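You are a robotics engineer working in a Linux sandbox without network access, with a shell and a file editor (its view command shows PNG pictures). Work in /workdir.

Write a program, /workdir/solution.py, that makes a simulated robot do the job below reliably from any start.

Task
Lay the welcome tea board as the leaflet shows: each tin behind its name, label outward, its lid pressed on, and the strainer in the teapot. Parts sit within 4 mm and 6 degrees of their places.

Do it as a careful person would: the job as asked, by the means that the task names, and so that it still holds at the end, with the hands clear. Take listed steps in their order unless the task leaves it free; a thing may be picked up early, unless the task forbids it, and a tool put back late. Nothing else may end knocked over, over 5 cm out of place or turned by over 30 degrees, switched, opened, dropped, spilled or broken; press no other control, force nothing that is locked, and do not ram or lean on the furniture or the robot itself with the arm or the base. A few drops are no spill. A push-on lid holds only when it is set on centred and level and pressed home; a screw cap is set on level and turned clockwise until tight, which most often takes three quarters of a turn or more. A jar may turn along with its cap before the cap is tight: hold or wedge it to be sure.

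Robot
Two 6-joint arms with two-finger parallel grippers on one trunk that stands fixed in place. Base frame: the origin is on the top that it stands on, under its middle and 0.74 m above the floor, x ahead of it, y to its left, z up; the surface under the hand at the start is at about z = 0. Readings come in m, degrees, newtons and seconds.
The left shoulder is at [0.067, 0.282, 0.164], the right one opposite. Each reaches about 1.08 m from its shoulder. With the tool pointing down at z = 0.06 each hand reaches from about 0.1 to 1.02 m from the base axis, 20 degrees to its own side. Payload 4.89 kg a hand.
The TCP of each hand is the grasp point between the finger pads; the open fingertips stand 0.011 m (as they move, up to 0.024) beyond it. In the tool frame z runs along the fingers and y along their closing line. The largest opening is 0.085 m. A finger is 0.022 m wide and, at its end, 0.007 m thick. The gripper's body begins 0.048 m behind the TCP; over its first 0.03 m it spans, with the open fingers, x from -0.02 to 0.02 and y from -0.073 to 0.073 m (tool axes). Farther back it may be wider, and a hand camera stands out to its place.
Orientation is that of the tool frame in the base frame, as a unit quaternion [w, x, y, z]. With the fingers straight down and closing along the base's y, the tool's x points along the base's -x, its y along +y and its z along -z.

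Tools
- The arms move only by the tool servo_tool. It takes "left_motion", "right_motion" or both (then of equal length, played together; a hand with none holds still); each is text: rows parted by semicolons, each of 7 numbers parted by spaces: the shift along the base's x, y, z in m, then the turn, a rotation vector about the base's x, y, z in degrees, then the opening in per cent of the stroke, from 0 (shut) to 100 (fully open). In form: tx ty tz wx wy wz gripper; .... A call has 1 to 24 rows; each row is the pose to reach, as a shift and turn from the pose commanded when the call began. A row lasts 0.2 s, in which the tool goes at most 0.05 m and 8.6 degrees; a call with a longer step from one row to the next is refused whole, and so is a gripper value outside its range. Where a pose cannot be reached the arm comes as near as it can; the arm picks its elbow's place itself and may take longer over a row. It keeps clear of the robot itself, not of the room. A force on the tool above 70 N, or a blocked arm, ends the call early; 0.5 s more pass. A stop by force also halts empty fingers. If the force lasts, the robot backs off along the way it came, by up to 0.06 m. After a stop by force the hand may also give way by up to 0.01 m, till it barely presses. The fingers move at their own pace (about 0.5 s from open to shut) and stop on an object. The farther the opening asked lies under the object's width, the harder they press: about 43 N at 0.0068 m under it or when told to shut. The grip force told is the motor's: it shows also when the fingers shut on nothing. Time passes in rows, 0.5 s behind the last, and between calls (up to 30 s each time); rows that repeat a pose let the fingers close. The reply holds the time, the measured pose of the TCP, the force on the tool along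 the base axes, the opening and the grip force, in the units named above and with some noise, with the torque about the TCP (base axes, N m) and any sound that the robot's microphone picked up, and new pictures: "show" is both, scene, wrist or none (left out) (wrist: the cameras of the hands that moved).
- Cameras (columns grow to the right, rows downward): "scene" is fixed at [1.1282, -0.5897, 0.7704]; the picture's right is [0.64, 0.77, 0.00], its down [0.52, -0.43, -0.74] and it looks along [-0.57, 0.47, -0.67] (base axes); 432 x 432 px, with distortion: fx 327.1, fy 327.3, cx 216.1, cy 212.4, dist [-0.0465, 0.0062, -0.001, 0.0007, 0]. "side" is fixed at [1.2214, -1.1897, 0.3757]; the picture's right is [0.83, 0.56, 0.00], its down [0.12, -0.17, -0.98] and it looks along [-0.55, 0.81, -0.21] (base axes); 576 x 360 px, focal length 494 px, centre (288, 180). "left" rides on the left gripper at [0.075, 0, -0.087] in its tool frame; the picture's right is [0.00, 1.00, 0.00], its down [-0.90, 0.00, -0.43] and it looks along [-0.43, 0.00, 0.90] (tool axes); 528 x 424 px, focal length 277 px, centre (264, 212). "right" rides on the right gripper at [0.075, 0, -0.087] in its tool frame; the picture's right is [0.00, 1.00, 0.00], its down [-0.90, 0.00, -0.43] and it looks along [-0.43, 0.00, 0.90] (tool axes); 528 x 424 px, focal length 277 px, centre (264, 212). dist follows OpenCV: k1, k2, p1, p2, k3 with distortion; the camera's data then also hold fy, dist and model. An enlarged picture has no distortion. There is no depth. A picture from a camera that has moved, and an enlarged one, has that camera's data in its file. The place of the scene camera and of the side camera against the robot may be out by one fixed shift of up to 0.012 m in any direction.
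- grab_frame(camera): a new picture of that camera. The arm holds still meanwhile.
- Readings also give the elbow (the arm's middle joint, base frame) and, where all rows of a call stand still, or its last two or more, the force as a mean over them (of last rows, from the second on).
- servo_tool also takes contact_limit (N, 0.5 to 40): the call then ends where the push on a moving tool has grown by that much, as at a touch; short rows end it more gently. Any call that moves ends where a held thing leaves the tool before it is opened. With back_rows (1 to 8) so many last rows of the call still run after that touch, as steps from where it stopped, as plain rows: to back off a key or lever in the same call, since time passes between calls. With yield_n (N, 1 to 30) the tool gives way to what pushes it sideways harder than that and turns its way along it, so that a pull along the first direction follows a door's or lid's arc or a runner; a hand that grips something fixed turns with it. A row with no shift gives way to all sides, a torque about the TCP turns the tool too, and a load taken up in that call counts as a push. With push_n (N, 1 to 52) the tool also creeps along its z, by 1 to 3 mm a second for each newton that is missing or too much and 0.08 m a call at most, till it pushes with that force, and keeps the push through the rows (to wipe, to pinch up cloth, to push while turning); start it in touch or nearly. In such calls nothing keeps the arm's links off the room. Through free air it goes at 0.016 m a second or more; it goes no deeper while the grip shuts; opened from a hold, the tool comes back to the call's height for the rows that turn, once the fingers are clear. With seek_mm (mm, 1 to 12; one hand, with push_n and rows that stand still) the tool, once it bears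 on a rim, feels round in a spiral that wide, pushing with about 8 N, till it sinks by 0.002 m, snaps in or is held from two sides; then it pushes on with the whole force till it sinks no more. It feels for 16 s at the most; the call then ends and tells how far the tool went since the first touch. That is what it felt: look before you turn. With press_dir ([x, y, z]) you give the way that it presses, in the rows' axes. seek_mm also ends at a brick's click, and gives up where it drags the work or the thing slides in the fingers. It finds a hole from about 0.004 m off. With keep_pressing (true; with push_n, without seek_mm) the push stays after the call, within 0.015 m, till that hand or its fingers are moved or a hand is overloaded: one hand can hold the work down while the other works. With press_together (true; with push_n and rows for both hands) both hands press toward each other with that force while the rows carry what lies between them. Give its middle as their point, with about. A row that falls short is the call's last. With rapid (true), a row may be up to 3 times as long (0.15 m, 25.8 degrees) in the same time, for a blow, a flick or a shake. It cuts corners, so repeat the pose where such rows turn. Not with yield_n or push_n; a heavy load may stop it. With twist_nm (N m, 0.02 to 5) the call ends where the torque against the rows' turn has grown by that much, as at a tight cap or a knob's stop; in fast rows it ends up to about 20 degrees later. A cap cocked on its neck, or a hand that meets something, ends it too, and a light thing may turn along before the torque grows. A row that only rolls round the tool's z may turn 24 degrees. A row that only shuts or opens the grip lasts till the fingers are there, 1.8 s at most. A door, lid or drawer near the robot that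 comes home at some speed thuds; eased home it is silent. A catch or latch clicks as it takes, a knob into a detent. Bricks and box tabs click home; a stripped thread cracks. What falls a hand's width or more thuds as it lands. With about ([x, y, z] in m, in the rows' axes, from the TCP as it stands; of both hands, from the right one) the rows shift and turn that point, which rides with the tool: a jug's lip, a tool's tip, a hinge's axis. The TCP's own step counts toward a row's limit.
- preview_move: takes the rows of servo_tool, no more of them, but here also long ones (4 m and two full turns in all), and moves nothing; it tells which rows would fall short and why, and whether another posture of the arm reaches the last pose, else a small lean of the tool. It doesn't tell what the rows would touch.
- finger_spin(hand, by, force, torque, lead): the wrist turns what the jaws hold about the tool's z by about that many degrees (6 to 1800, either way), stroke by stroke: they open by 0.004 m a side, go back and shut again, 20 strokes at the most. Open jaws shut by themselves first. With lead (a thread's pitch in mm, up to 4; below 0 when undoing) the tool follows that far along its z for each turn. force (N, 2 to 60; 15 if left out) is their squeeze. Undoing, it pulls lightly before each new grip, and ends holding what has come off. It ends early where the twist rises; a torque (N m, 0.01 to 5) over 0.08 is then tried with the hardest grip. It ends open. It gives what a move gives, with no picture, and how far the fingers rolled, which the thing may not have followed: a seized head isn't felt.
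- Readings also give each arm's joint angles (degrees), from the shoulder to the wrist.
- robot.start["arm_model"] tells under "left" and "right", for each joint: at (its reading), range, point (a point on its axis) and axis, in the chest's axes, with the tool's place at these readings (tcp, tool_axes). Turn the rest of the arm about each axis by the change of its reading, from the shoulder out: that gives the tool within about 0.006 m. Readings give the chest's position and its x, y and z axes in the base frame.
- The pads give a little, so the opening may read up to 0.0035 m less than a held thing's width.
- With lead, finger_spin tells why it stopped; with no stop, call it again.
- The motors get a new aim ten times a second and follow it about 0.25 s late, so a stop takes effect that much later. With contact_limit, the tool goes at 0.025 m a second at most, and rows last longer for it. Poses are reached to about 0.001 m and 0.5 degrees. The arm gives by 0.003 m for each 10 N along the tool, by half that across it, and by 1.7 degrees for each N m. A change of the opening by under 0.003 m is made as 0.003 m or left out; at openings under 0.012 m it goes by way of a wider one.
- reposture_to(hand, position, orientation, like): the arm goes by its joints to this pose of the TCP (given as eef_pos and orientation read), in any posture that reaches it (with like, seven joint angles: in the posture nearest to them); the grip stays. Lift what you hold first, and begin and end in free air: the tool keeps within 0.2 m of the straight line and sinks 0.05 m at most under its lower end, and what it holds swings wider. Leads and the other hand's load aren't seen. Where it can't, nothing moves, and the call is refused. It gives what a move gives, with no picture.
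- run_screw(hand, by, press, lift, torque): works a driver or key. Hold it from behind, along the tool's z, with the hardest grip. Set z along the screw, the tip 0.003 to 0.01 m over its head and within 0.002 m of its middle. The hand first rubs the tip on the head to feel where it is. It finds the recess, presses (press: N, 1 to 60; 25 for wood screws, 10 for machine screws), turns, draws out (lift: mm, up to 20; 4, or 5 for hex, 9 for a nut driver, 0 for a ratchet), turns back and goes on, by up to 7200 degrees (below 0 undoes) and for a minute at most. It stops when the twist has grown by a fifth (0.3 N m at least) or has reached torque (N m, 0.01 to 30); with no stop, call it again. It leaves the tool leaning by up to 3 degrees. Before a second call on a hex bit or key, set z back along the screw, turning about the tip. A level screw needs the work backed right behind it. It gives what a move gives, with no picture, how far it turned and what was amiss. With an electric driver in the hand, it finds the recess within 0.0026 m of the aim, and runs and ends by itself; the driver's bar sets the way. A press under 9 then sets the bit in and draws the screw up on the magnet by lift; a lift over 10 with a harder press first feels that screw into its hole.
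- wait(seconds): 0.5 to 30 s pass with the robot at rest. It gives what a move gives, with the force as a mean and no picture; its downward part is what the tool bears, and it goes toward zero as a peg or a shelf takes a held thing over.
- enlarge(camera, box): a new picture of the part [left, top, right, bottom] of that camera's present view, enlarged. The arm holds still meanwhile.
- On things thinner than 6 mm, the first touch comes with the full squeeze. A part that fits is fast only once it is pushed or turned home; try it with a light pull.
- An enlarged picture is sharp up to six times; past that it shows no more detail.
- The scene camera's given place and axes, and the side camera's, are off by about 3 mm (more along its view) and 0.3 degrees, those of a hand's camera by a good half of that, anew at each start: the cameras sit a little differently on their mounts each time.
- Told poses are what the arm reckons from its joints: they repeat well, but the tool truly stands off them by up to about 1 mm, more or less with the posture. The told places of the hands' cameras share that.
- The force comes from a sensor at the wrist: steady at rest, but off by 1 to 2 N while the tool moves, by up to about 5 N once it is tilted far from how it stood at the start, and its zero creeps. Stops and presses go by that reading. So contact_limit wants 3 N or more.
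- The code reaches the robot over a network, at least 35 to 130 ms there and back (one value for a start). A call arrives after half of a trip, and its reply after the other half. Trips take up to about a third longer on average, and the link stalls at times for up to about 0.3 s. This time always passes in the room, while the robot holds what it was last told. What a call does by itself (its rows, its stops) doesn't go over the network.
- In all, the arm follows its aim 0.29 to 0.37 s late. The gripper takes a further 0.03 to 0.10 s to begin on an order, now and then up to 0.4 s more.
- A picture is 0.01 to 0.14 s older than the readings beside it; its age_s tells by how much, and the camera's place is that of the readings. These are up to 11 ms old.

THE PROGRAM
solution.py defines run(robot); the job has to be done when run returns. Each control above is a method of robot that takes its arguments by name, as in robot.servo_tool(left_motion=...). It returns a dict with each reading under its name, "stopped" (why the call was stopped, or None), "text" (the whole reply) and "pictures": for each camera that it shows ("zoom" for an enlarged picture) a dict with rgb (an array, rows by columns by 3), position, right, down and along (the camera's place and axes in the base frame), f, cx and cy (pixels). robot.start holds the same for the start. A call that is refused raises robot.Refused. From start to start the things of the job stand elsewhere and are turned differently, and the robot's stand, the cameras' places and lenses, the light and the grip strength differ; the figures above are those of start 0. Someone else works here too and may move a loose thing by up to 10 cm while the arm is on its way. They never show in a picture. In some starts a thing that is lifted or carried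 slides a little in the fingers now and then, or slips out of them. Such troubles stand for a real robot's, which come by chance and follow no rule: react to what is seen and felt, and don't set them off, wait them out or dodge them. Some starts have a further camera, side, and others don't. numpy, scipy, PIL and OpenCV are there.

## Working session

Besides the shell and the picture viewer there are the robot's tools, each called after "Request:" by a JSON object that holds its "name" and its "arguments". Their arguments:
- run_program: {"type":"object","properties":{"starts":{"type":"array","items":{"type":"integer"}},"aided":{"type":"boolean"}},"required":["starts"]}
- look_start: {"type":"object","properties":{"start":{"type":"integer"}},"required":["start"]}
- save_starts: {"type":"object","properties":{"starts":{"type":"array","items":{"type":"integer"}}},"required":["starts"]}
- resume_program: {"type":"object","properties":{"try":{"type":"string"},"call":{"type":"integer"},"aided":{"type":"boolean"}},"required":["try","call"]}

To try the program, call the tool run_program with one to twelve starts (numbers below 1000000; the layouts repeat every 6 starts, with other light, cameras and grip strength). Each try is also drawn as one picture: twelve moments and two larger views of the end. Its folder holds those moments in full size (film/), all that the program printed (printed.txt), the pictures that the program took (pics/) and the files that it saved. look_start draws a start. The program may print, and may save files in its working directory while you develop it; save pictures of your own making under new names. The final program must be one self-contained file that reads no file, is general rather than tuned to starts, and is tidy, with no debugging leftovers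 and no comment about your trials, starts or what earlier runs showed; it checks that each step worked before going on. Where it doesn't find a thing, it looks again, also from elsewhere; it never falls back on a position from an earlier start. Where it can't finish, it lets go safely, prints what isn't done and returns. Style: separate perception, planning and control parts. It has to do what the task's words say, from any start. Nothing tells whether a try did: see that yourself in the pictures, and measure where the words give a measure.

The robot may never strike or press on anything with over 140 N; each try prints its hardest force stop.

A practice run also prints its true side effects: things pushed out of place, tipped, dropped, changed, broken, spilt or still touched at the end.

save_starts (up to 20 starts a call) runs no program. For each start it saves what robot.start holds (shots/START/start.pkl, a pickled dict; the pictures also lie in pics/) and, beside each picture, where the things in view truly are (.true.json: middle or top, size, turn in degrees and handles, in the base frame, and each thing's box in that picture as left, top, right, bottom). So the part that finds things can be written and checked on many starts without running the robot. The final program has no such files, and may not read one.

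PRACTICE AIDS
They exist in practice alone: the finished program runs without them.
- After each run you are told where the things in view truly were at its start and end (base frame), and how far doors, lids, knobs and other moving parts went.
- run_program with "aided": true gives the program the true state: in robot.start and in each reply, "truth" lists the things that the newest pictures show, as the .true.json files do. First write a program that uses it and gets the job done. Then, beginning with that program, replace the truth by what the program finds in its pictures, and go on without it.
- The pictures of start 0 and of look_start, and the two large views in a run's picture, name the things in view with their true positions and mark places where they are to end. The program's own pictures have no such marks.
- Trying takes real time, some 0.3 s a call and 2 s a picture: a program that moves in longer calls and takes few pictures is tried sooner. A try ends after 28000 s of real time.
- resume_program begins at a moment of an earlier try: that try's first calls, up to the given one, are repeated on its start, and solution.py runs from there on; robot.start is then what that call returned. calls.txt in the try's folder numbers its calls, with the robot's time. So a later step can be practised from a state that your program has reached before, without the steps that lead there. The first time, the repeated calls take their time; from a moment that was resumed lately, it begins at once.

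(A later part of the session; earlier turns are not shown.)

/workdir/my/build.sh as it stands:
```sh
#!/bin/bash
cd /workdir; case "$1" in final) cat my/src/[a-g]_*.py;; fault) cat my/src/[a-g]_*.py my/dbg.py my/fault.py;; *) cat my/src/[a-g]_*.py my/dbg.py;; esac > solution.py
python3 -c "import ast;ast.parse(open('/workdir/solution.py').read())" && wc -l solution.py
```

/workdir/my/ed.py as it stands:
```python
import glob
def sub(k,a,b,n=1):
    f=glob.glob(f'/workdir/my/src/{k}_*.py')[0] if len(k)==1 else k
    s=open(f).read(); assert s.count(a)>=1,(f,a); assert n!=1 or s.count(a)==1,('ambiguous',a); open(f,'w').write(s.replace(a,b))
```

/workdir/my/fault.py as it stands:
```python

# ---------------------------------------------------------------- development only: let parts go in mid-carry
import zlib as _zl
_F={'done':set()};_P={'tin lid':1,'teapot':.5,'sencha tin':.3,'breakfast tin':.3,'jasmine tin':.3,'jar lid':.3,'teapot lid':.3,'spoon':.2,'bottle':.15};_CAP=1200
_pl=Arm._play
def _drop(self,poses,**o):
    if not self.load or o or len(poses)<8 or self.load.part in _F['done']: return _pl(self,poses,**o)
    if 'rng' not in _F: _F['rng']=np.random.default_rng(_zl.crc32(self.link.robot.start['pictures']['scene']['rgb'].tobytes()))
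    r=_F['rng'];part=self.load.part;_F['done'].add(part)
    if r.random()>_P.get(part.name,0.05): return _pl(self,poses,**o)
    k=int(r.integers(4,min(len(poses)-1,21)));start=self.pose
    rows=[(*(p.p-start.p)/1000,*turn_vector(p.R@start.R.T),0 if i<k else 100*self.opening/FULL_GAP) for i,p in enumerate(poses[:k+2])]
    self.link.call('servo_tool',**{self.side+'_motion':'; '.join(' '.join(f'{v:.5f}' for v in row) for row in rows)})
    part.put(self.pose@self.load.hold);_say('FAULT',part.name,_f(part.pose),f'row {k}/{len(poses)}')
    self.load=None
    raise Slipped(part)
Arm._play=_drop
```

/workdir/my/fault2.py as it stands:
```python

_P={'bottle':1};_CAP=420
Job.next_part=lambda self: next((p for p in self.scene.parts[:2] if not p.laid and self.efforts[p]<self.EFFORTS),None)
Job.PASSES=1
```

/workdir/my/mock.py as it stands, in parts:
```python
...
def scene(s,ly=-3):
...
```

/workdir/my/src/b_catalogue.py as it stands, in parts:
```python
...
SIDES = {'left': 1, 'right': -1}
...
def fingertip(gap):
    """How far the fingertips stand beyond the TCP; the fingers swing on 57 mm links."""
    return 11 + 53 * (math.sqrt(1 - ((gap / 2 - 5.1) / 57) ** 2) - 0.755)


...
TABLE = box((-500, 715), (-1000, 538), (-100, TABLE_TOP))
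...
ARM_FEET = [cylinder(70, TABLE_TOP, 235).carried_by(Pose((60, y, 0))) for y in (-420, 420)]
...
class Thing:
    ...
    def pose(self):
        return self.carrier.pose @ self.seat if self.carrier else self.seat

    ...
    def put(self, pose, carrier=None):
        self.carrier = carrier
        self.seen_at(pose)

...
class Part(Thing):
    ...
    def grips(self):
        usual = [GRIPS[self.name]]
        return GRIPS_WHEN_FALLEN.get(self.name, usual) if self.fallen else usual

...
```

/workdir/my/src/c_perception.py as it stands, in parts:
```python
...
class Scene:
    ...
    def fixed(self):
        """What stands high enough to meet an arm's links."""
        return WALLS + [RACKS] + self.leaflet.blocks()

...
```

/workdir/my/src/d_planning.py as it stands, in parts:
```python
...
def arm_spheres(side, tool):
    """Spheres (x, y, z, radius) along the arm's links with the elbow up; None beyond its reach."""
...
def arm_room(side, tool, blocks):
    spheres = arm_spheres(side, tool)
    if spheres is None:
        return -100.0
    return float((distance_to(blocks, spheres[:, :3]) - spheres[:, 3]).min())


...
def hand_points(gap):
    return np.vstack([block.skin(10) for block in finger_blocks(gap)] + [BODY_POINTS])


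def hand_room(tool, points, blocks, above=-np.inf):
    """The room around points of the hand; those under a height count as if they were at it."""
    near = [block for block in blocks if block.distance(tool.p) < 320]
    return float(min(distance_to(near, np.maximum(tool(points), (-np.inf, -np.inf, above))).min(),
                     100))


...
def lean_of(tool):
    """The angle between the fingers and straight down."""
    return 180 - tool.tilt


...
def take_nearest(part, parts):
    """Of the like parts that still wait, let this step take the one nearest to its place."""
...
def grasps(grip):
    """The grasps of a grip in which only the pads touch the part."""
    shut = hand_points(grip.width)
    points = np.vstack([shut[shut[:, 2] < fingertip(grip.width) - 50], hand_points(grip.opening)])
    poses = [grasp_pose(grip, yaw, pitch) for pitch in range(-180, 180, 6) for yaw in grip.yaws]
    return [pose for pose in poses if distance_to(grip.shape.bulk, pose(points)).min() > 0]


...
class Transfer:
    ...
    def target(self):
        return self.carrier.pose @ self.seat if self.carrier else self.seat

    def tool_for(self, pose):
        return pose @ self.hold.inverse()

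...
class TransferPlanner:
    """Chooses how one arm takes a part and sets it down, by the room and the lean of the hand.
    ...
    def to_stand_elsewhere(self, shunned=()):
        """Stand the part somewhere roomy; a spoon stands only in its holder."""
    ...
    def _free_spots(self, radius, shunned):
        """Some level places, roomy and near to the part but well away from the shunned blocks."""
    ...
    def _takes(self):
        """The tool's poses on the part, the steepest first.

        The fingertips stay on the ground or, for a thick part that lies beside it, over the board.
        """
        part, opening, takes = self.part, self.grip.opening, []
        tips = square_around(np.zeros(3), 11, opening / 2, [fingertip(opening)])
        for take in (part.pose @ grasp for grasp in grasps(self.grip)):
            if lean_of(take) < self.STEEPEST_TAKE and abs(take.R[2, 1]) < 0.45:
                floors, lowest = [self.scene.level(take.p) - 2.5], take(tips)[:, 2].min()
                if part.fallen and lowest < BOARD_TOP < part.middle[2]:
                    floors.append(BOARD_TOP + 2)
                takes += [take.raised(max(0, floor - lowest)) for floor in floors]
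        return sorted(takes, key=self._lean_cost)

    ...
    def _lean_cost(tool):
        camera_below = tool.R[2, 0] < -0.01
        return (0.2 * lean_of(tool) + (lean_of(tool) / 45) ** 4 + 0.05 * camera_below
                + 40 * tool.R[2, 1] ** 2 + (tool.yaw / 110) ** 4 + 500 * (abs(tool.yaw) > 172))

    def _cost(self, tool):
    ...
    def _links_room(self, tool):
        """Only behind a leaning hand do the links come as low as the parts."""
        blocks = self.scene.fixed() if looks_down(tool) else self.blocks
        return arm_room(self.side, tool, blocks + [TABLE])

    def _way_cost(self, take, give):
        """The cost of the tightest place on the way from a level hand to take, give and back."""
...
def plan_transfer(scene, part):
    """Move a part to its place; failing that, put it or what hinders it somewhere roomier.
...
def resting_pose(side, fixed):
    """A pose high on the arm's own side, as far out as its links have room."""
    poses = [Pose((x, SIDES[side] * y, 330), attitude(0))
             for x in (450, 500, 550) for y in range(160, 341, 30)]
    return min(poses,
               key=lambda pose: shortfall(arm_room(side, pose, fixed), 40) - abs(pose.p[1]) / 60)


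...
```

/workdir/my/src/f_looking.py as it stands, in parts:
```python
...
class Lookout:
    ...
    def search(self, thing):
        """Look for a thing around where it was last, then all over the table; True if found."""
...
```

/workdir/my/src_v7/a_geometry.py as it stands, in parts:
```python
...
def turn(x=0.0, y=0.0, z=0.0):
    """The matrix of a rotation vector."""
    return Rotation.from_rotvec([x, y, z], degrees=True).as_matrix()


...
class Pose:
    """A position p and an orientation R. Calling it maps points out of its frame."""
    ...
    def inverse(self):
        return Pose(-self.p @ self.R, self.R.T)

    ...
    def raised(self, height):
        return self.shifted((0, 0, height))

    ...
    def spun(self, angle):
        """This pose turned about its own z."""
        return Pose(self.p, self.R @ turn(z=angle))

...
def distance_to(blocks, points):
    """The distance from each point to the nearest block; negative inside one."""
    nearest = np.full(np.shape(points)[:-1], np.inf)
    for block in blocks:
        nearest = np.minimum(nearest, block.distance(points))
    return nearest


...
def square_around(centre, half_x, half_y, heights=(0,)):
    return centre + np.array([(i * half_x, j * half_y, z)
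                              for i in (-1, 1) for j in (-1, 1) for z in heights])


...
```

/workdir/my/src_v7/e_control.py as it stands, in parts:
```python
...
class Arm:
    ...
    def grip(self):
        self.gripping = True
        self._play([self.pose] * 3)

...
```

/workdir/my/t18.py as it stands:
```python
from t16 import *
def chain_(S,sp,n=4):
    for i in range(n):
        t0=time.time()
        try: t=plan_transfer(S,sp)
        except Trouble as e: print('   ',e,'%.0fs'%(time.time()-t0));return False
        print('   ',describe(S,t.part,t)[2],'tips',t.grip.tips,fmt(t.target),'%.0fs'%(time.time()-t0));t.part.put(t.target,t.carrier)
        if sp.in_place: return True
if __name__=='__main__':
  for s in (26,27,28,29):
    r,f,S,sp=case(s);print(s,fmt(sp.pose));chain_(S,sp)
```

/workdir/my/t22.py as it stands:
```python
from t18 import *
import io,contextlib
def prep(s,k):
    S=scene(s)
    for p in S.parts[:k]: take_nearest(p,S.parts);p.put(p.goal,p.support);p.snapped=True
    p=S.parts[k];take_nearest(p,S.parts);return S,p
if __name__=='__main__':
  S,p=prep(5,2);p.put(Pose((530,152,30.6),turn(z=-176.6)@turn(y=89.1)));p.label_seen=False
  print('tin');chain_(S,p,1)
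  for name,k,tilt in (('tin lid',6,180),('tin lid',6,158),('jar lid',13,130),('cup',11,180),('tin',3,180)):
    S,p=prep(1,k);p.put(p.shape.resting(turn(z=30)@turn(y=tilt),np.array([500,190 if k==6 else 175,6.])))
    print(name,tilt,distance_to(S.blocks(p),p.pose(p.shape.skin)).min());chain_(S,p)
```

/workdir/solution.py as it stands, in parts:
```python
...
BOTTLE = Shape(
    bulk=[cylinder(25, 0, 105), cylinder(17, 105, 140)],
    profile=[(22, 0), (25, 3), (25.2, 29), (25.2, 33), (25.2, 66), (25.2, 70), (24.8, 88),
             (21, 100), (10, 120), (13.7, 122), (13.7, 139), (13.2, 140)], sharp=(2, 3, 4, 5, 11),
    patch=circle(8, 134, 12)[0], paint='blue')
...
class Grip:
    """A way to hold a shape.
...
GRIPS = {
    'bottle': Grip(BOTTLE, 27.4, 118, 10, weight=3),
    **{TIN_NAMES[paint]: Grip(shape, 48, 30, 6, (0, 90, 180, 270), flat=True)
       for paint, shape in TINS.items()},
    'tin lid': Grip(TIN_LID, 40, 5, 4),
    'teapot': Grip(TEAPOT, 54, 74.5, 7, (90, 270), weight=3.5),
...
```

```bash
cd /workdir/my; python3 - <<'E'
from ed import sub
sub('c',"""        return (distance_to(others, pose(shape.skin)).min() > -4
""","""        return (distance_to(others, pose(shape.skin)).min() > (-4 if pose.tilt < 1 else -12)
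""")
sub('d',"""BODY_POINTS = np.vstack(""","""def room_between_arms(spheres, others):
    if spheres is None:
        return -100.0
    distances = np.linalg.norm(spheres[:, None, :3] - others[:, :3], axis=2)
    return float((distances - spheres[:, 3:] - others[:, 3]).min())


BODY_POINTS = np.vstack(""")
E
cat > t25.py <<'E'
from t22 import *
# room to the parked arm: normal plans and the refused ones
for s in range(6):
    S=scene(s);lo=[]
    rest={side:arm_spheres(side,resting_pose(side,S.fixed())) for side in SIDES}
    print(s,[fmt(resting_pose(side,S.fixed())) for side in SIDES])
    for p in S.parts:
        take_nearest(p,S.parts);t=plan_transfer(S,p);o=rest['left' if t.side=='right' else 'right']
        lo.append(round(min(room_between_arms(arm_spheres(t.side,q.raised(h)),o) for q in (t.tool_for(t.origin),t.tool_for(t.target)) for h in (0,100))))
        p.put(t.target,t.carrier)
    print(lo)
E
python3 t25.py; cat > t26.py <<'E'
from t22 import *
CASES=[(4,(224.3,-427.6,25.2),115.8),(4,(193.2,-434.1,26.0),112.9),(5,(285.3,-226.5,25.0),-148.4),(1,(330.6,-320.3,25.2),174.4)]
if __name__=='__main__':
  for s,p0,yaw in CASES:
    S,p=prep(s,1);p.put(Pose(p0,turn(z=yaw)@turn(y=90)));print(p.middle)
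    t=plan_transfer(S,p);o=arm_spheres('right',resting_pose('right',S.fixed()))
    print(t.side,[round(room_between_arms(arm_spheres(t.side,t.tool_for(t.origin).raised(h)),o)) for h in (0,100,200)],fmt(t.tool_for(t.origin)))
E
python3 t26.py
```

```text
0 ['(450.0,310.0,330.0|-0.0,t180.0)', '(450.0,-340.0,330.0|-0.0,t180.0)']
[376, 355, 166, 280, 348, 207, 275, 302, 408, 391, 227, 290, 308, 345, 408, 192, 258]
1 ['(450.0,310.0,330.0|-0.0,t180.0)', '(500.0,-340.0,330.0|-0.0,t180.0)']
[380, 350, 200, 280, 333, 222, 285, 307, 387, 392, 213, 278, 304, 342, 410, 179, 249]
2 ['(450.0,310.0,330.0|-0.0,t180.0)', '(450.0,-340.0,330.0|-0.0,t180.0)']
[380, 406, 190, 283, 351, 209, 278, 319, 410, 403, 236, 298, 330, 360, 410, 173, 243]
3 ['(450.0,310.0,330.0|-0.0,t180.0)', '(450.0,-340.0,330.0|-0.0,t180.0)']
[383, 340, 196, 264, 333, 190, 259, 309, 408, 389, 228, 289, 337, 349, 408, 192, 262]
4 ['(450.0,310.0,330.0|-0.0,t180.0)', '(500.0,-340.0,330.0|-0.0,t180.0)']
[368, 351, 206, 294, 360, 223, 289, 300, 409, 407, 216, 281, 303, 334, 409, 187, 253]
5 ['(450.0,310.0,330.0|-0.0,t180.0)', '(450.0,-340.0,330.0|-0.0,t180.0)']
[386, 386, 180, 273, 342, 199, 268, 315, 409, 409, 232, 293, 333, 354, 409, 185, 254]
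[ 193.83 -364.58   25.2 ]
left [17, 42, 57] (168.9,-305.8,51.5|-64.2,t163.9)
[ 165.96 -369.62   26.  ]
left [3, 26, 41] (144.6,-310.8,50.5|-67.1,t165.0)
[ 225.68 -263.18   25.  ]
left [2, 29, 40] (221.5,-267.3,52.2|31.6,t151.9)
[ 260.93 -313.47   25.2 ]
left [-30, -15, -1] (255.1,-314.2,52.2|-5.6,t151.9)
```

```bash
cd /workdir/my; python3 - <<'E'
from ed import sub
sub('d',"""def room_between_arms(spheres, others):
    if spheres is None:
        return -100.0
    distances = np.linalg.norm(spheres[:, None, :3] - others[:, :3], axis=2)
    return float((distances - spheres[:, 3:] - others[:, 3]).min())


""","")
sub('d',"""def arm_room(side, tool, blocks):
    spheres = arm_spheres(side, tool)
    if spheres is None:
        return -100.0
    return float((distance_to(blocks, spheres[:, :3]) - spheres[:, 3]).min())
""","""def arm_room(side, tool, blocks, other_arm=np.zeros((0, 4))):
    \"\"\"The room around the links; the robot itself keeps its arms some way apart.\"\"\"
    spheres = arm_spheres(side, tool)
    if spheres is None:
        return -100.0
    centres = spheres[:, :3]
    apart = np.linalg.norm(centres[:, None] - other_arm[:, :3], axis=2) - other_arm[:, 3] - 60
    nearest = np.minimum(distance_to(blocks, centres), apart.min(1, initial=np.inf))
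    return float((nearest - spheres[:, 3]).min())
""")
sub('d',"""        self.points = hand_points(self.grip.opening)
        self.costs = {}
""","""        other = next(other for other in SIDES if other != side)
        self.other_arm = arm_spheres(other, resting_pose(other, scene.fixed()))
        self.points, self.costs = hand_points(self.grip.opening), {}
""")
sub('d',"""        return arm_room(self.side, tool, blocks + [TABLE])
""","""        return arm_room(self.side, tool, blocks + [TABLE], self.other_arm)
""")
E
cat > t26.py <<'E'
from t22 import *
CASES=[(4,(224.3,-427.6,25.2),115.8),(4,(193.2,-434.1,26.0),112.9),(5,(285.3,-226.5,25.0),-148.4),(1,(330.6,-320.3,25.2),174.4)]
if __name__=='__main__':
  for s,p0,yaw in CASES:
    S,p=prep(s,1);p.put(Pose(p0,turn(z=yaw)@turn(y=90)));print(p.middle);chain_(S,p,3)
E
python3 t26.py
```

```text
[ 193.83 -364.58   25.2 ]
    there is no room to move the bottle 27s
[ 165.96 -369.62   26.  ]
    there is no room to move the bottle 39s
[ 225.68 -263.18   25.  ]
    there is no room to move the bottle 12s
[ 260.93 -313.47   25.2 ]
    bottle        right FREE yaw    -6>   -0 lean  33> 33 hand  39  26 arm  20  17 min  17 h 96 tips 118 (720.0,-260.0,24.5|180.0,t90.0) 4s
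    bottle        right FREE yaw    -0>  -30 lean  24> 66 hand  28  23 arm  22  27 min  18 h 180 tips 118 (600.0,-300.0,0.0|150.0,t0.0) 1s
    bottle        right  yaw     1>    1 lean   0>  0 hand  50  25 arm  25  79 min  25 h 185 tips 118 (346.7,-233.4,10.0|1.0,t0.0) 0s
```

```bash
cd /workdir/my; cat > t27.py <<'E'
from t26 import *
for s,p0,yaw in CASES[:3]:
    S,p=prep(s,1);p.put(Pose(p0,turn(z=yaw)@turn(y=90)));print(p.middle)
    for grip in p.grips:
        P=TransferPlanner(S,p,'right',grip,1);rows=[]
        tips=square_around(np.zeros(3),11,grip.opening/2,[fingertip(grip.opening)])
        for take in (p.pose@g for g in grasps(grip)):
            if lean_of(take)>75: continue
            lift=max(0,-2.5-take(tips)[:,2].min());take=take.raised(lift)
            lr=P._links_room(take)
            if lr>-20: rows.append((P._cost(take),f'yaw {take.yaw:.0f} lean {lean_of(take):.0f} roll {take.R[2,1]:.2f} lift {lift:.0f} links {lr:.0f} hand {hand_room(take,P.points,P.blocks+ARM_FEET,8):.0f} leancost {P._lean_cost(take):.0f} way {P._way_cost(take,take):.0f}'))
        for c,t in sorted(rows)[:4]: print('  ',grip.tips,round(c),t)
E
python3 t27.py
```

```text
[ 193.83 -364.58   25.2 ]
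   118 17 yaw 116 lean 30 roll 0.50 lift 0 links 38 hand 29 leancost 17 way 241
   118 18 yaw 116 lean 31 roll 0.50 lift 0 links 53 hand 41 leancost 18 way 50
   118 18 yaw 116 lean 32 roll 0.50 lift 0 links 42 hand 41 leancost 18 way 9
   118 18 yaw 116 lean 31 roll 0.50 lift 0 links 23 hand 18 leancost 18 way 317
   52 11 yaw -64 lean 39 roll -0.26 lift 0 links 34 hand 21 leancost 11 way 7
   52 12 yaw 116 lean 39 roll 0.26 lift 0 links 34 hand 21 leancost 12 way 147
   52 13 yaw -64 lean 44 roll -0.26 lift 0 links 32 hand 22 leancost 13 way 1
   52 16 yaw -64 lean 30 roll -0.50 lift 0 links 39 hand 26 leancost 16 way 30
[ 165.96 -369.62   26.  ]
   118 17 yaw 113 lean 30 roll 0.50 lift 0 links 34 hand 27 leancost 17 way 962
   118 17 yaw 113 lean 31 roll 0.50 lift 0 links 49 hand 23 leancost 17 way 748
   118 18 yaw 113 lean 32 roll 0.50 lift 0 links 35 hand 19 leancost 18 way 730
   118 20 yaw 113 lean 35 roll 0.50 lift 0 links 25 hand 15 leancost 18 way 537
   52 32 yaw -67 lean 41 roll -0.50 lift 1 links 23 hand 3 leancost 19 way 0
   52 33 yaw 113 lean 41 roll 0.50 lift 1 links 23 hand 3 leancost 20 way 0
   52 34 yaw -67 lean 46 roll -0.50 lift 2 links 29 hand 3 leancost 20 way 1
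   52 35 yaw -67 lean 45 roll -0.71 lift 3 links 42 hand 10 leancost 30 way 0
[ 225.68 -263.18   25.  ]
   118 7 yaw 32 lean 23 roll 0.26 lift 0 links 41 hand 24 leancost 7 way 1062
   118 8 yaw 32 lean 28 roll 0.26 lift 0 links 36 hand 30 leancost 8 way 188
   118 10 yaw 32 lean 33 roll 0.26 lift 0 links 31 hand 24 leancost 10 way 0
   118 11 yaw 32 lean 39 roll 0.26 lift 0 links 26 hand 18 leancost 11 way 0
   52 24 yaw 32 lean 31 roll 0.50 lift 0 links 38 hand 6 leancost 16 way 15
   52 27 yaw -148 lean 31 roll -0.50 lift 0 links 38 hand 6 leancost 20 way 15
   52 34 yaw 32 lean 45 roll 0.71 lift 4 links 22 hand 22 leancost 30 way 0
   52 34 yaw 32 lean 45 roll 0.71 lift 4 links 25 hand 18 leancost 30 way 0
```

```bash
cd /workdir/my; sed -i 's/abs(take.R\[2, 1\]) < 0.45/abs(take.R[2, 1]) < 0.55/' src/d_planning.py; python3 t26.py; cat > t28.py <<'E'
from t26 import *
s,p0,yaw=CASES[0]
S,p=prep(s,1);p.put(Pose(p0,turn(z=yaw)@turn(y=90)))
P=TransferPlanner(S,p,'right',p.grips[1],1);print(P._free_spots(25,()))
for take in P._takes():
    if P._cost(take)<20 and P._way_cost(take,take)<20:
        rows=[]
        for spot in P._free_spots(25,()):
            for spin in range(0,360,30):
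                give=Pose(spot).spun(spin)@(take.inverse()@p.pose).inverse()
                rows.append((P._cost(give),P._way_cost(take,give) if P._cost(give)<120 else -1,round(give.yaw),round(lean_of(give)),spot))
        print(round(take.yaw),round(lean_of(take)),sorted(rows,key=lambda r:r[0])[:3])
E
python3 t28.py
```

```text
[ 193.83 -364.58   25.2 ]
    bottle        right FREE yaw   -64>  -60 lean  30> 90 hand  26  48 arm  39  29 min  -1 h 196 tips 52 (675.0,-160.0,0.0|90.0,t0.0) 18s
    bottle        right  yaw    -6>   -6 lean   6>  6 hand 100  25 arm  22  77 min  22 h 186 tips 118 (399.2,-219.8,10.0|-6.0,t0.0) 0s
[ 165.96 -369.62   26.  ]
    there is no room to move the bottle 56s
[ 225.68 -263.18   25.  ]
    there is no room to move the bottle 19s
[ 260.93 -313.47   25.2 ]
    bottle        right FREE yaw    -6>  -60 lean  30> 90 hand   6  46 arm  17  29 min   5 h 202 tips 52 (650.0,-180.0,0.0|90.0,t0.0) 2s
    bottle        right  yaw     1>    1 lean   0>  0 hand 100  25 arm  22  79 min  22 h 185 tips 118 (346.7,-233.4,10.0|1.0,t0.0) 0s
[array([ 425., -360.,    6.]), array([ 675., -240.,    0.]), array([ 425., -480.,    6.]), array([ 675., -160.,    0.]), array([350.,  60.,   0.]), array([675., -80.,   0.])]
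-64 33 [(np.float64(4344.339555609417), -1, -75, 120, array([675., -80.,   0.])), (np.float64(4565.5442305166425), -1, -75, 120, array([ 675., -160.,    0.])), (np.float64(4633.186225661953), -1, -75, 120, array([ 675., -240.,    0.]))]
-64 39 [(np.float64(5125.409199002851), -1, -75, 126, array([675., -80.,   0.])), (np.float64(5331.444569870516), -1, -75, 126, array([ 675., -160.,    0.])), (np.float64(5351.4185557668025), -1, -75, 126, array([ 675., -240.,    0.]))]
-64 39 [(np.float64(5123.600578849117), -1, -75, 126, array([675., -80.,   0.])), (np.float64(5350.371218005346), -1, -75, 126, array([ 675., -160.,    0.])), (np.float64(5376.144113381817), -1, -75, 126, array([ 675., -240.,    0.]))]
-64 44 [(np.float64(5689.315021841676), -1, -75, 132, array([ 675., -160.,    0.])), (np.float64(5707.365373304285), -1, -75, 132, array([ 675., -240.,    0.])), (np.float64(8098.205708197836), -1, 15, 132, array([ 675., -240.,    0.]))]
-64 44 [(np.float64(5651.022475224556), -1, -75, 132, array([675., -80.,   0.])), (np.float64(5701.027650472295), -1, -75, 132, array([ 675., -160.,    0.])), (np.float64(5788.851871991746), -1, -75, 132, array([ 675., -240.,    0.]))]
-64 31 [(np.float64(40.00113088949433), 3.530928852223394, -60, 96, array([ 675., -160.,    0.])), (np.float64(41.460612286067644), 3.530928852223394, -60, 96, array([ 675., -240.,    0.])), (np.float64(867.8824043415816), -1, 30, 96, array([ 425., -360.,    6.]))]
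-64 31 [(np.float64(40.00113088949433), 3.530928852223394, -60, 96, array([ 675., -160.,    0.])), (np.float64(40.21197167059011), 3.530928852223394, -60, 96, array([675., -80.,   0.])), (np.float64(47.656059872617064), 3.530928852223394, -60, 96, array([ 675., -240.,    0.]))]
-64 32 [(np.float64(75.1268488482013), 0.0, -60, 102, array([ 675., -160.,    0.])), (np.float64(75.1268488482013), 0.1578703544751064, -60, 102, array([675., -80.,   0.])), (np.float64(82.65796541278311), 0.0, -60, 102, array([ 675., -240.,    0.]))]
-64 32 [(np.float64(75.12684884820126), 0.0, -60, 102, array([ 675., -160.,    0.])), (np.float64(75.12684884820126), 0.0, -60, 102, array([675., -80.,   0.])), (np.float64(87.30481654184149), 0.0, -60, 102, array([ 675., -240.,    0.]))]
116 31 [(np.float64(7613.231920571837), -1, 150, 96, array([ 675., -240.,    0.])), (np.float64(7613.231920571837), -1, -150, 96, array([ 675., -240.,    0.])), (np.float64(7613.231920571837), -1, 150, 96, array([ 675., -160.,    0.]))]
116 31 [(np.float64(7603.420367963465), -1, 150, 96, array([ 675., -240.,    0.])), (np.float64(7603.420367963465), -1, -150, 96, array([ 675., -240.,    0.])), (np.float64(7603.420367963465), -1, 150, 96, array([ 675., -160.,    0.]))]
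116 32 [(np.float64(1069.1827625400877), -1, 120, 102, array([ 675., -160.,    0.])), (np.float64(1069.1827625400877), -1, 120, 102, array([675., -80.,   0.])), (np.float64(4536.3378896605755), -1, -60, 102, array([350.,  60.,   0.]))]
116 32 [(np.float64(1069.1827625400877), -1, 120, 102, array([ 675., -160.,    0.])), (np.float64(1069.1827625400877), -1, 120, 102, array([675., -80.,   0.])), (np.float64(3835.429435796019), -1, -60, 102, array([350.,  60.,   0.]))]
```

```bash
cd /workdir/my; for f in ../runs/0{17,23,24}_*/printed.txt; do t=$(grep -v "is laid" $f | tr '\n' ';' | cut -c1-200); [ -n "$t" ] && echo "$(basename $(dirname $f)) $t"; done; grep -c "^[0-9]* search" ../runs/02[34]_*/dbg.txt | grep -v ":0"; python3 mock.py > mock_new3.txt; diff <(sed 's/ [0-9.]*s$//' mock_new2.txt) <(sed 's/ [0-9.]*s$//' mock_new3.txt)
```

```text
017_start24 not done: [];
017_start25 the fingers met something at the bottle;the right arm did not arrive: stopped in row 3 (right hand): the arm was blocked; the commanded pose is now the measured one;the right arm did not arrive: stopp
017_start26 not done: [];
017_start27 the tin lid is not where it was;the tin lid is not where it was;not done: [];
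017_start28 the bottle is not where it was;not done: [];
017_start29 the bottle is not where it was;the tin lid is not where it was;the tin lid is not where it was;not done: [];
017_start30 the breakfast tin slipped out of the fingers;not done: [];
017_start31 the cup slipped out of the fingers;not done: [];
017_start32 not done: [];
017_start33 the jasmine tin is not where it was;not done: [];
017_start34 the sencha tin slipped out of the fingers;not done: [];
017_start35 the tin lid is not where it was;the tin lid is not where it was;not done: [];
023_start40 trouble: the tin lid is not where it was;
023_start41 trouble: the teapot lid is not where it was;
023_start43 trouble: the bottle slipped out of the fingers;trouble: the jasmine tin is not where it was;
023_start44 trouble: the sencha tin is not where it was;trouble: the fingers met something at the sencha tin;
023_start45 trouble: the strainer is not where it was;
023_start47 trouble: the cup is not where it was;
023_start48 trouble: the breakfast tin is not where it was;trouble: the fingers met something at the breakfast tin;
023_start50 trouble: the bottle slipped out of the fingers;
024_start51 trouble: the cup is not where it was;
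024_start54 trouble: the breakfast tin slipped out of the fingers;
024_start55 trouble: the bottle slipped out of the fingers;
024_start56 trouble: the tin lid is not where it was;
024_start57 trouble: the sencha tin slipped out of the fingers;trouble: the teapot slipped out of the fingers;
../runs/023_start40/dbg.txt:1
../runs/023_start41/dbg.txt:7
../runs/023_start43/dbg.txt:2
../runs/023_start44/dbg.txt:1
../runs/023_start45/dbg.txt:1
../runs/023_start47/dbg.txt:1
../runs/023_start48/dbg.txt:1
../runs/023_start50/dbg.txt:1
../runs/024_start51/dbg.txt:1
../runs/024_start54/dbg.txt:1
../runs/024_start55/dbg.txt:1
../runs/024_start56/dbg.txt:1
../runs/024_start57/dbg.txt:2
19c19
< total 9.7
---
> total 10.4
28c28
< total 7.9
---
> total 8.0
34c34
< total 9.7
---
> total 10.0
40c40
< total 6.4
---
> total 7.3
49c49
< total 8.6
---
> total 9.9
56c56
< total 13.7
---
> total 16.6
```

```bash
cd /workdir/runs/029_start31; awk '$1>=150 && $1<=246' dbg.txt | grep -v "fit " | cut -c1-150 | grep -v "survey\|tumbled\|wait" | head -60; python3 - <<'E'
import pickle
D=pickle.load(open('dbg.pkl','rb'));last=None
for c,t in D['truth']:
    if 138<c<260:
        n=[(x['name'][-8:],x['centre'],x.get('tilt')) for x in t if ('bottle' in x['name'] and x['centre'][2]<0.07) or 'strainer' in x['name']]
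        if n!=last and n: print(c,n);last=n
E
```

```text
151    feel {'contact_limit': 6}  z 177.8 F [ 0.1 -0.2  1.2] gap 47.4
152 lose strainer
152 examine bottle
158    feel {'contact_limit': 6}  z 174.6 F [-0.3 -0.6  0.5] gap 47.4
159 plan bottle right FREE (365.0,-441.8,46.5|179.1,t105.2)>(720.0,-260.0,24.5|180.0,t90.0) yaw 3>-0 lean 30>44 4.0s
161    feel {'contact_limit': 6}  z 126.1 F [-0.6 -0.7 -0.3] gap 47.4
162 pick_up right bottle
166    feel {'contact_limit': 6}  z 52.6 F [-0.6 -0.6 -0.1] gap 47.4
167 RAISE the fingers closed to 0 mm on the bottle
167 recover bottle
168 find_board right
171 examine bottle
177    feel {'contact_limit': 6}  z 174.0 F [-0.2 -0.5  0.8] gap 48.1
178 advance bottle
178 search strainer
182 examine strainer
188    feel {'contact_limit': 6}  z 177.3 F [ 0.  -0.2  0.6] gap 48.1
189 plan bottle right FREE (364.4,-443.5,45.7|175.1,t104.6)>(720.0,-260.0,24.5|180.0,t90.0) yaw -1>-0 lean 30>44 5.9s
191    feel {'contact_limit': 6}  z 125.4 F [-1.  -0.4 -0.5] gap 48.1
192 pick_up right bottle
196    feel {'contact_limit': 6} STOP z 30.6 F [-0.3 -1.2  0.8] gap 48.1
196 RAISE the fingers met something at the bottle
196 recover bottle
196 find_board right
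199 examine bottle
205    feel {'contact_limit': 6}  z 173.6 F [-0.2 -0.8  0.5] gap 48.1
206 advance bottle
206 plan bottle right FREE (364.4,-443.3,46.0|175.3,t104.4)>(720.0,-260.0,24.5|180.0,t90.0) yaw -5>0 lean 22>36 6.2s
208    feel {'contact_limit': 6}  z 119.2 F [-0.3 -0.8  0.2] gap 48.1
209 pick_up right bottle
213    feel {'contact_limit': 6}  z 25.3 F [-0.2 -0.8  0.5] gap 48.1
215    feel {'contact_limit': 20}  z 40.5 F [-0.5 -0.8 -2.3] gap 27.4
216 put_down right 
218    feel {'contact_limit': 6}  z 66.3 F [ 0.  -0.8 -1.6] gap 27.4
219    feel {'contact_limit': 5} STOP z 34.1 F [ 0.1 -0.6 -1.5] gap 27.4
219 release bottle short -1.9
221 examine bottle
227 advance bottle
227 plan bottle right FREE (718.3,-259.2,25.0|-179.0,t90.2)>(600.0,-300.0,0.0|150.0,t0.0) yaw 1>-30 lean 24>66 1.5s
229    feel {'contact_limit': 6}  z 98.6 F [-0.6  0.2 -0.1] gap 47.7
230 pick_up right bottle
234    feel {'contact_limit': 6}  z 47.6 F [-1.   0.2 -0.2] gap 47.7
236    feel {'contact_limit': 20}  z 63.0 F [-0.6  0.1 -2.4] gap 27.4
237 put_down right 
239    feel {'contact_limit': 6}  z 166.6 F [-0.9 -0.6 -2.7] gap 27.4
240    feel {'contact_limit': 5} STOP z 146.4 F [-1.  -0.6 -0.7] gap 27.4
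240 release bottle short 9.2
242 examine bottle
243   *  | heard: thud
139 [('r bottle', [0.299, -0.439, 0.029], 103), ('strainer', [0.427, -0.431, 0.032], 0)]
167 [('r bottle', [0.299, -0.437, 0.029], 103), ('strainer', [0.427, -0.431, 0.032], 0)]
168 [('r bottle', [0.298, -0.437, 0.029], 103), ('strainer', [0.427, -0.431, 0.032], 0)]
214 [('r bottle', [0.298, -0.436, 0.029], 103), ('strainer', [0.427, -0.431, 0.032], 0)]
215 [('r bottle', [0.297, -0.436, 0.043], 103), ('strainer', [0.427, -0.431, 0.032], 0)]
217 [('strainer', [0.427, -0.431, 0.032], 0)]
218 [('r bottle', [0.649, -0.258, 0.055], 89), ('strainer', [0.427, -0.431, 0.032], 0)]
219 [('r bottle', [0.649, -0.259, 0.025], 91), ('strainer', [0.427, -0.431, 0.032], 0)]
220 [('r bottle', [0.649, -0.26, 0.024], 90), ('strainer', [0.427, -0.431, 0.032], 0)]
235 [('r bottle', [0.649, -0.26, 0.025], 90), ('strainer', [0.427, -0.431, 0.032], 0)]
236 [('r bottle', [0.649, -0.26, 0.032], 84), ('strainer', [0.427, -0.431, 0.032], 0)]
238 [('strainer', [0.427, -0.431, 0.032], 0)]
241 [('r bottle', [0.682, -0.212, 0.025], 90), ('strainer', [0.427, -0.431, 0.032], 0)]
242 [('r bottle', [0.742, -0.159, -0.002], 133), ('strainer', [0.427, -0.431, 0.032], 0)]
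243 [('r bottle', [0.827, -0.134, -0.715], 90), ('strainer', [0.427, -0.431, 0.032], 0)]
```

```bash
cd /workdir/my; grep -H "plan bottle .* FREE" ../runs/0{19,2[5-9]}_*/dbg.txt | awk -F'[/:]' '!s[$3 substr($5,30,8)]++' | sed 's/..\/runs\///; s/\/dbg.txt//' | cut -c1-140 > b.txt; cat > t29.py <<'E'
from t22 import *
import re
from multiprocessing import Pool
def one(l):
    s=int(re.search(r'start(\d+)',l)[1])%6;x,y,z,a,t=map(float,re.search(r'\((.*?),(.*?),(.*?)\|(.*?),t(.*?)\)',l).groups())
    out=[f'{l[:11]} ({x:.0f},{y:.0f}|{a:.0f},t{t:.0f})']
    S,p=prep(s,1);p.put(Pose((x,y,z),turn(z=a)@turn(y=t)))
    for g in p.grips:
        P=TransferPlanner(S,p,'right',g,1);tr=P.to_stand_elsewhere()
        if tr:
            u,v=tr.tool_for(tr.origin),tr.tool_for(tr.target)
            out.append(f'{g.tips}: c{P._cost(u):.0f}+{P._cost(v):.0f}+{P._way_cost(u,v):.0f} lean {lean_of(u):.0f}>{lean_of(v):.0f} at {tr.target.p[0]:.0f},{tr.target.p[1]:.0f}')
        else: out.append(f'{g.tips}: none')
    return ' | '.join(out)
if __name__=='__main__':
    for r in Pool(4).map(one,open('b.txt').readlines()): print(r)
E
nproc; time python3 t29.py
```

```text
2
019_start26 (324,-234|2,t97) | 118: c16+15+0 lean 37>60 at 675,20 | 52: c21+11+0 lean 49>48 at 675,-60
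027_start34 (403,-227|109,t90) | 118: c13+11+0 lean 42>48 at 675,-240 | 52: none
029_start28 (405,-289|-95,t98) | 118: none | 52: c15+15+0 lean 40>60 at 425,-360
029_start28 (224,-428|116,t90) | 118: none | 52: c16+34+35 lean 30>90 at 675,-160
029_start28 (225,-428|116,t90) | 118: none | 52: c16+34+33 lean 30>90 at 675,-160
029_start28 (224,-427|116,t90) | 118: none | 52: c16+34+34 lean 30>90 at 675,-160
029_start28 (224,-428|116,t90) | 118: none | 52: c16+34+32 lean 30>90 at 675,-160
029_start31 (374,-220|118,t97) | 118: c20+15+0 lean 40>60 at 650,-240 | 52: none
029_start31 (365,-442|179,t105) | 118: none | 52: none
029_start31 (364,-444|175,t105) | 118: none | 52: none
029_start31 (718,-259|-179,t90) | 118: c6+18+0 lean 24>66 at 600,-300 | 52: c18+11+0 lean 44>48 at 650,-260
029_start34 (339,-152|-130,t90) | 118: c20+29+0 lean 31>84 at 675,-160 | 52: c17+21+0 lean 35>72 at 675,-240
029_start34 (404,-134|-67,t90) | 118: c11+13+0 lean 36>54 at 475,-360 | 52: c14+9+0 lean 48>42 at 350,60
029_start36 (431,-295|-108,t98) | 118: none | 52: c16+21+0 lean 26>72 at 675,-280
029_start37 (369,-365|10,t90) | 118: c18+21+0 lean 24>72 at 600,-300 | 52: c14+13+0 lean 39>54 at 600,-300
029_start40 (402,-294|90,t97) | 118: none | 52: none
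029_start40 (193,-434|113,t91) | 118: none | 52: none
029_start40 (193,-434|113,t91) | 118: none | 52: none
029_start40 (193,-434|113,t91) | 118: none | 52: none
029_start40 (194,-434|113,t91) | 118: none | 52: none
029_start42 (401,-216|86,t95) | 118: c18+11+0 lean 47>48 at 675,-100 | 52: c21+10+0 lean 53>42 at 350,100
029_start44 (392,-298|91,t94) | 118: none | 52: none
029_start45 (450,-304|-88,t100) | 118: none | 52: c12+25+3 lean 26>78 at 675,-300
029_start46 (397,-287|-91,t97) | 118: none | 52: c15+15+0 lean 40>60 at 425,-360
029_start47 (285,-226|-148,t90) | 118: none | 52: none
029_start47 (285,-224|-148,t90) | 118: none | 52: none
029_start47 (285,-224|-148,t90) | 118: none | 52: none
029_start49 (364,-292|-144,t98) | 118: c16+34+14 lean 31>90 at 650,-260 | 52: c13+34+0 lean 17>90 at 650,-260
029_start49 (331,-320|174,t90) | 118: none | 52: c32+34+4 lean 30>90 at 650,-180
029_start49 (331,-320|174,t90) | 118: none | 52: c32+34+5 lean 30>90 at 650,-180
029_start49 (330,-320|174,t90) | 118: none | 52: c32+34+4 lean 30>90 at 650,-180
real	1m57.889s
user	3m48.486s
sys	0m0.142s
```

```bash
cd /workdir/my; python3 - <<'E'
from ed import sub
sub('b',"""    'bottle': [GRIPS['bottle'], Grip(BOTTLE, 50, 52, 7, weight=3)],""","""    'bottle': [Grip(BOTTLE, 50, 52, 7, weight=3), GRIPS['bottle']],""")
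E
./build.sh fault; cat fault2.py >> ../solution.py
```

```text
2352 solution.py
```

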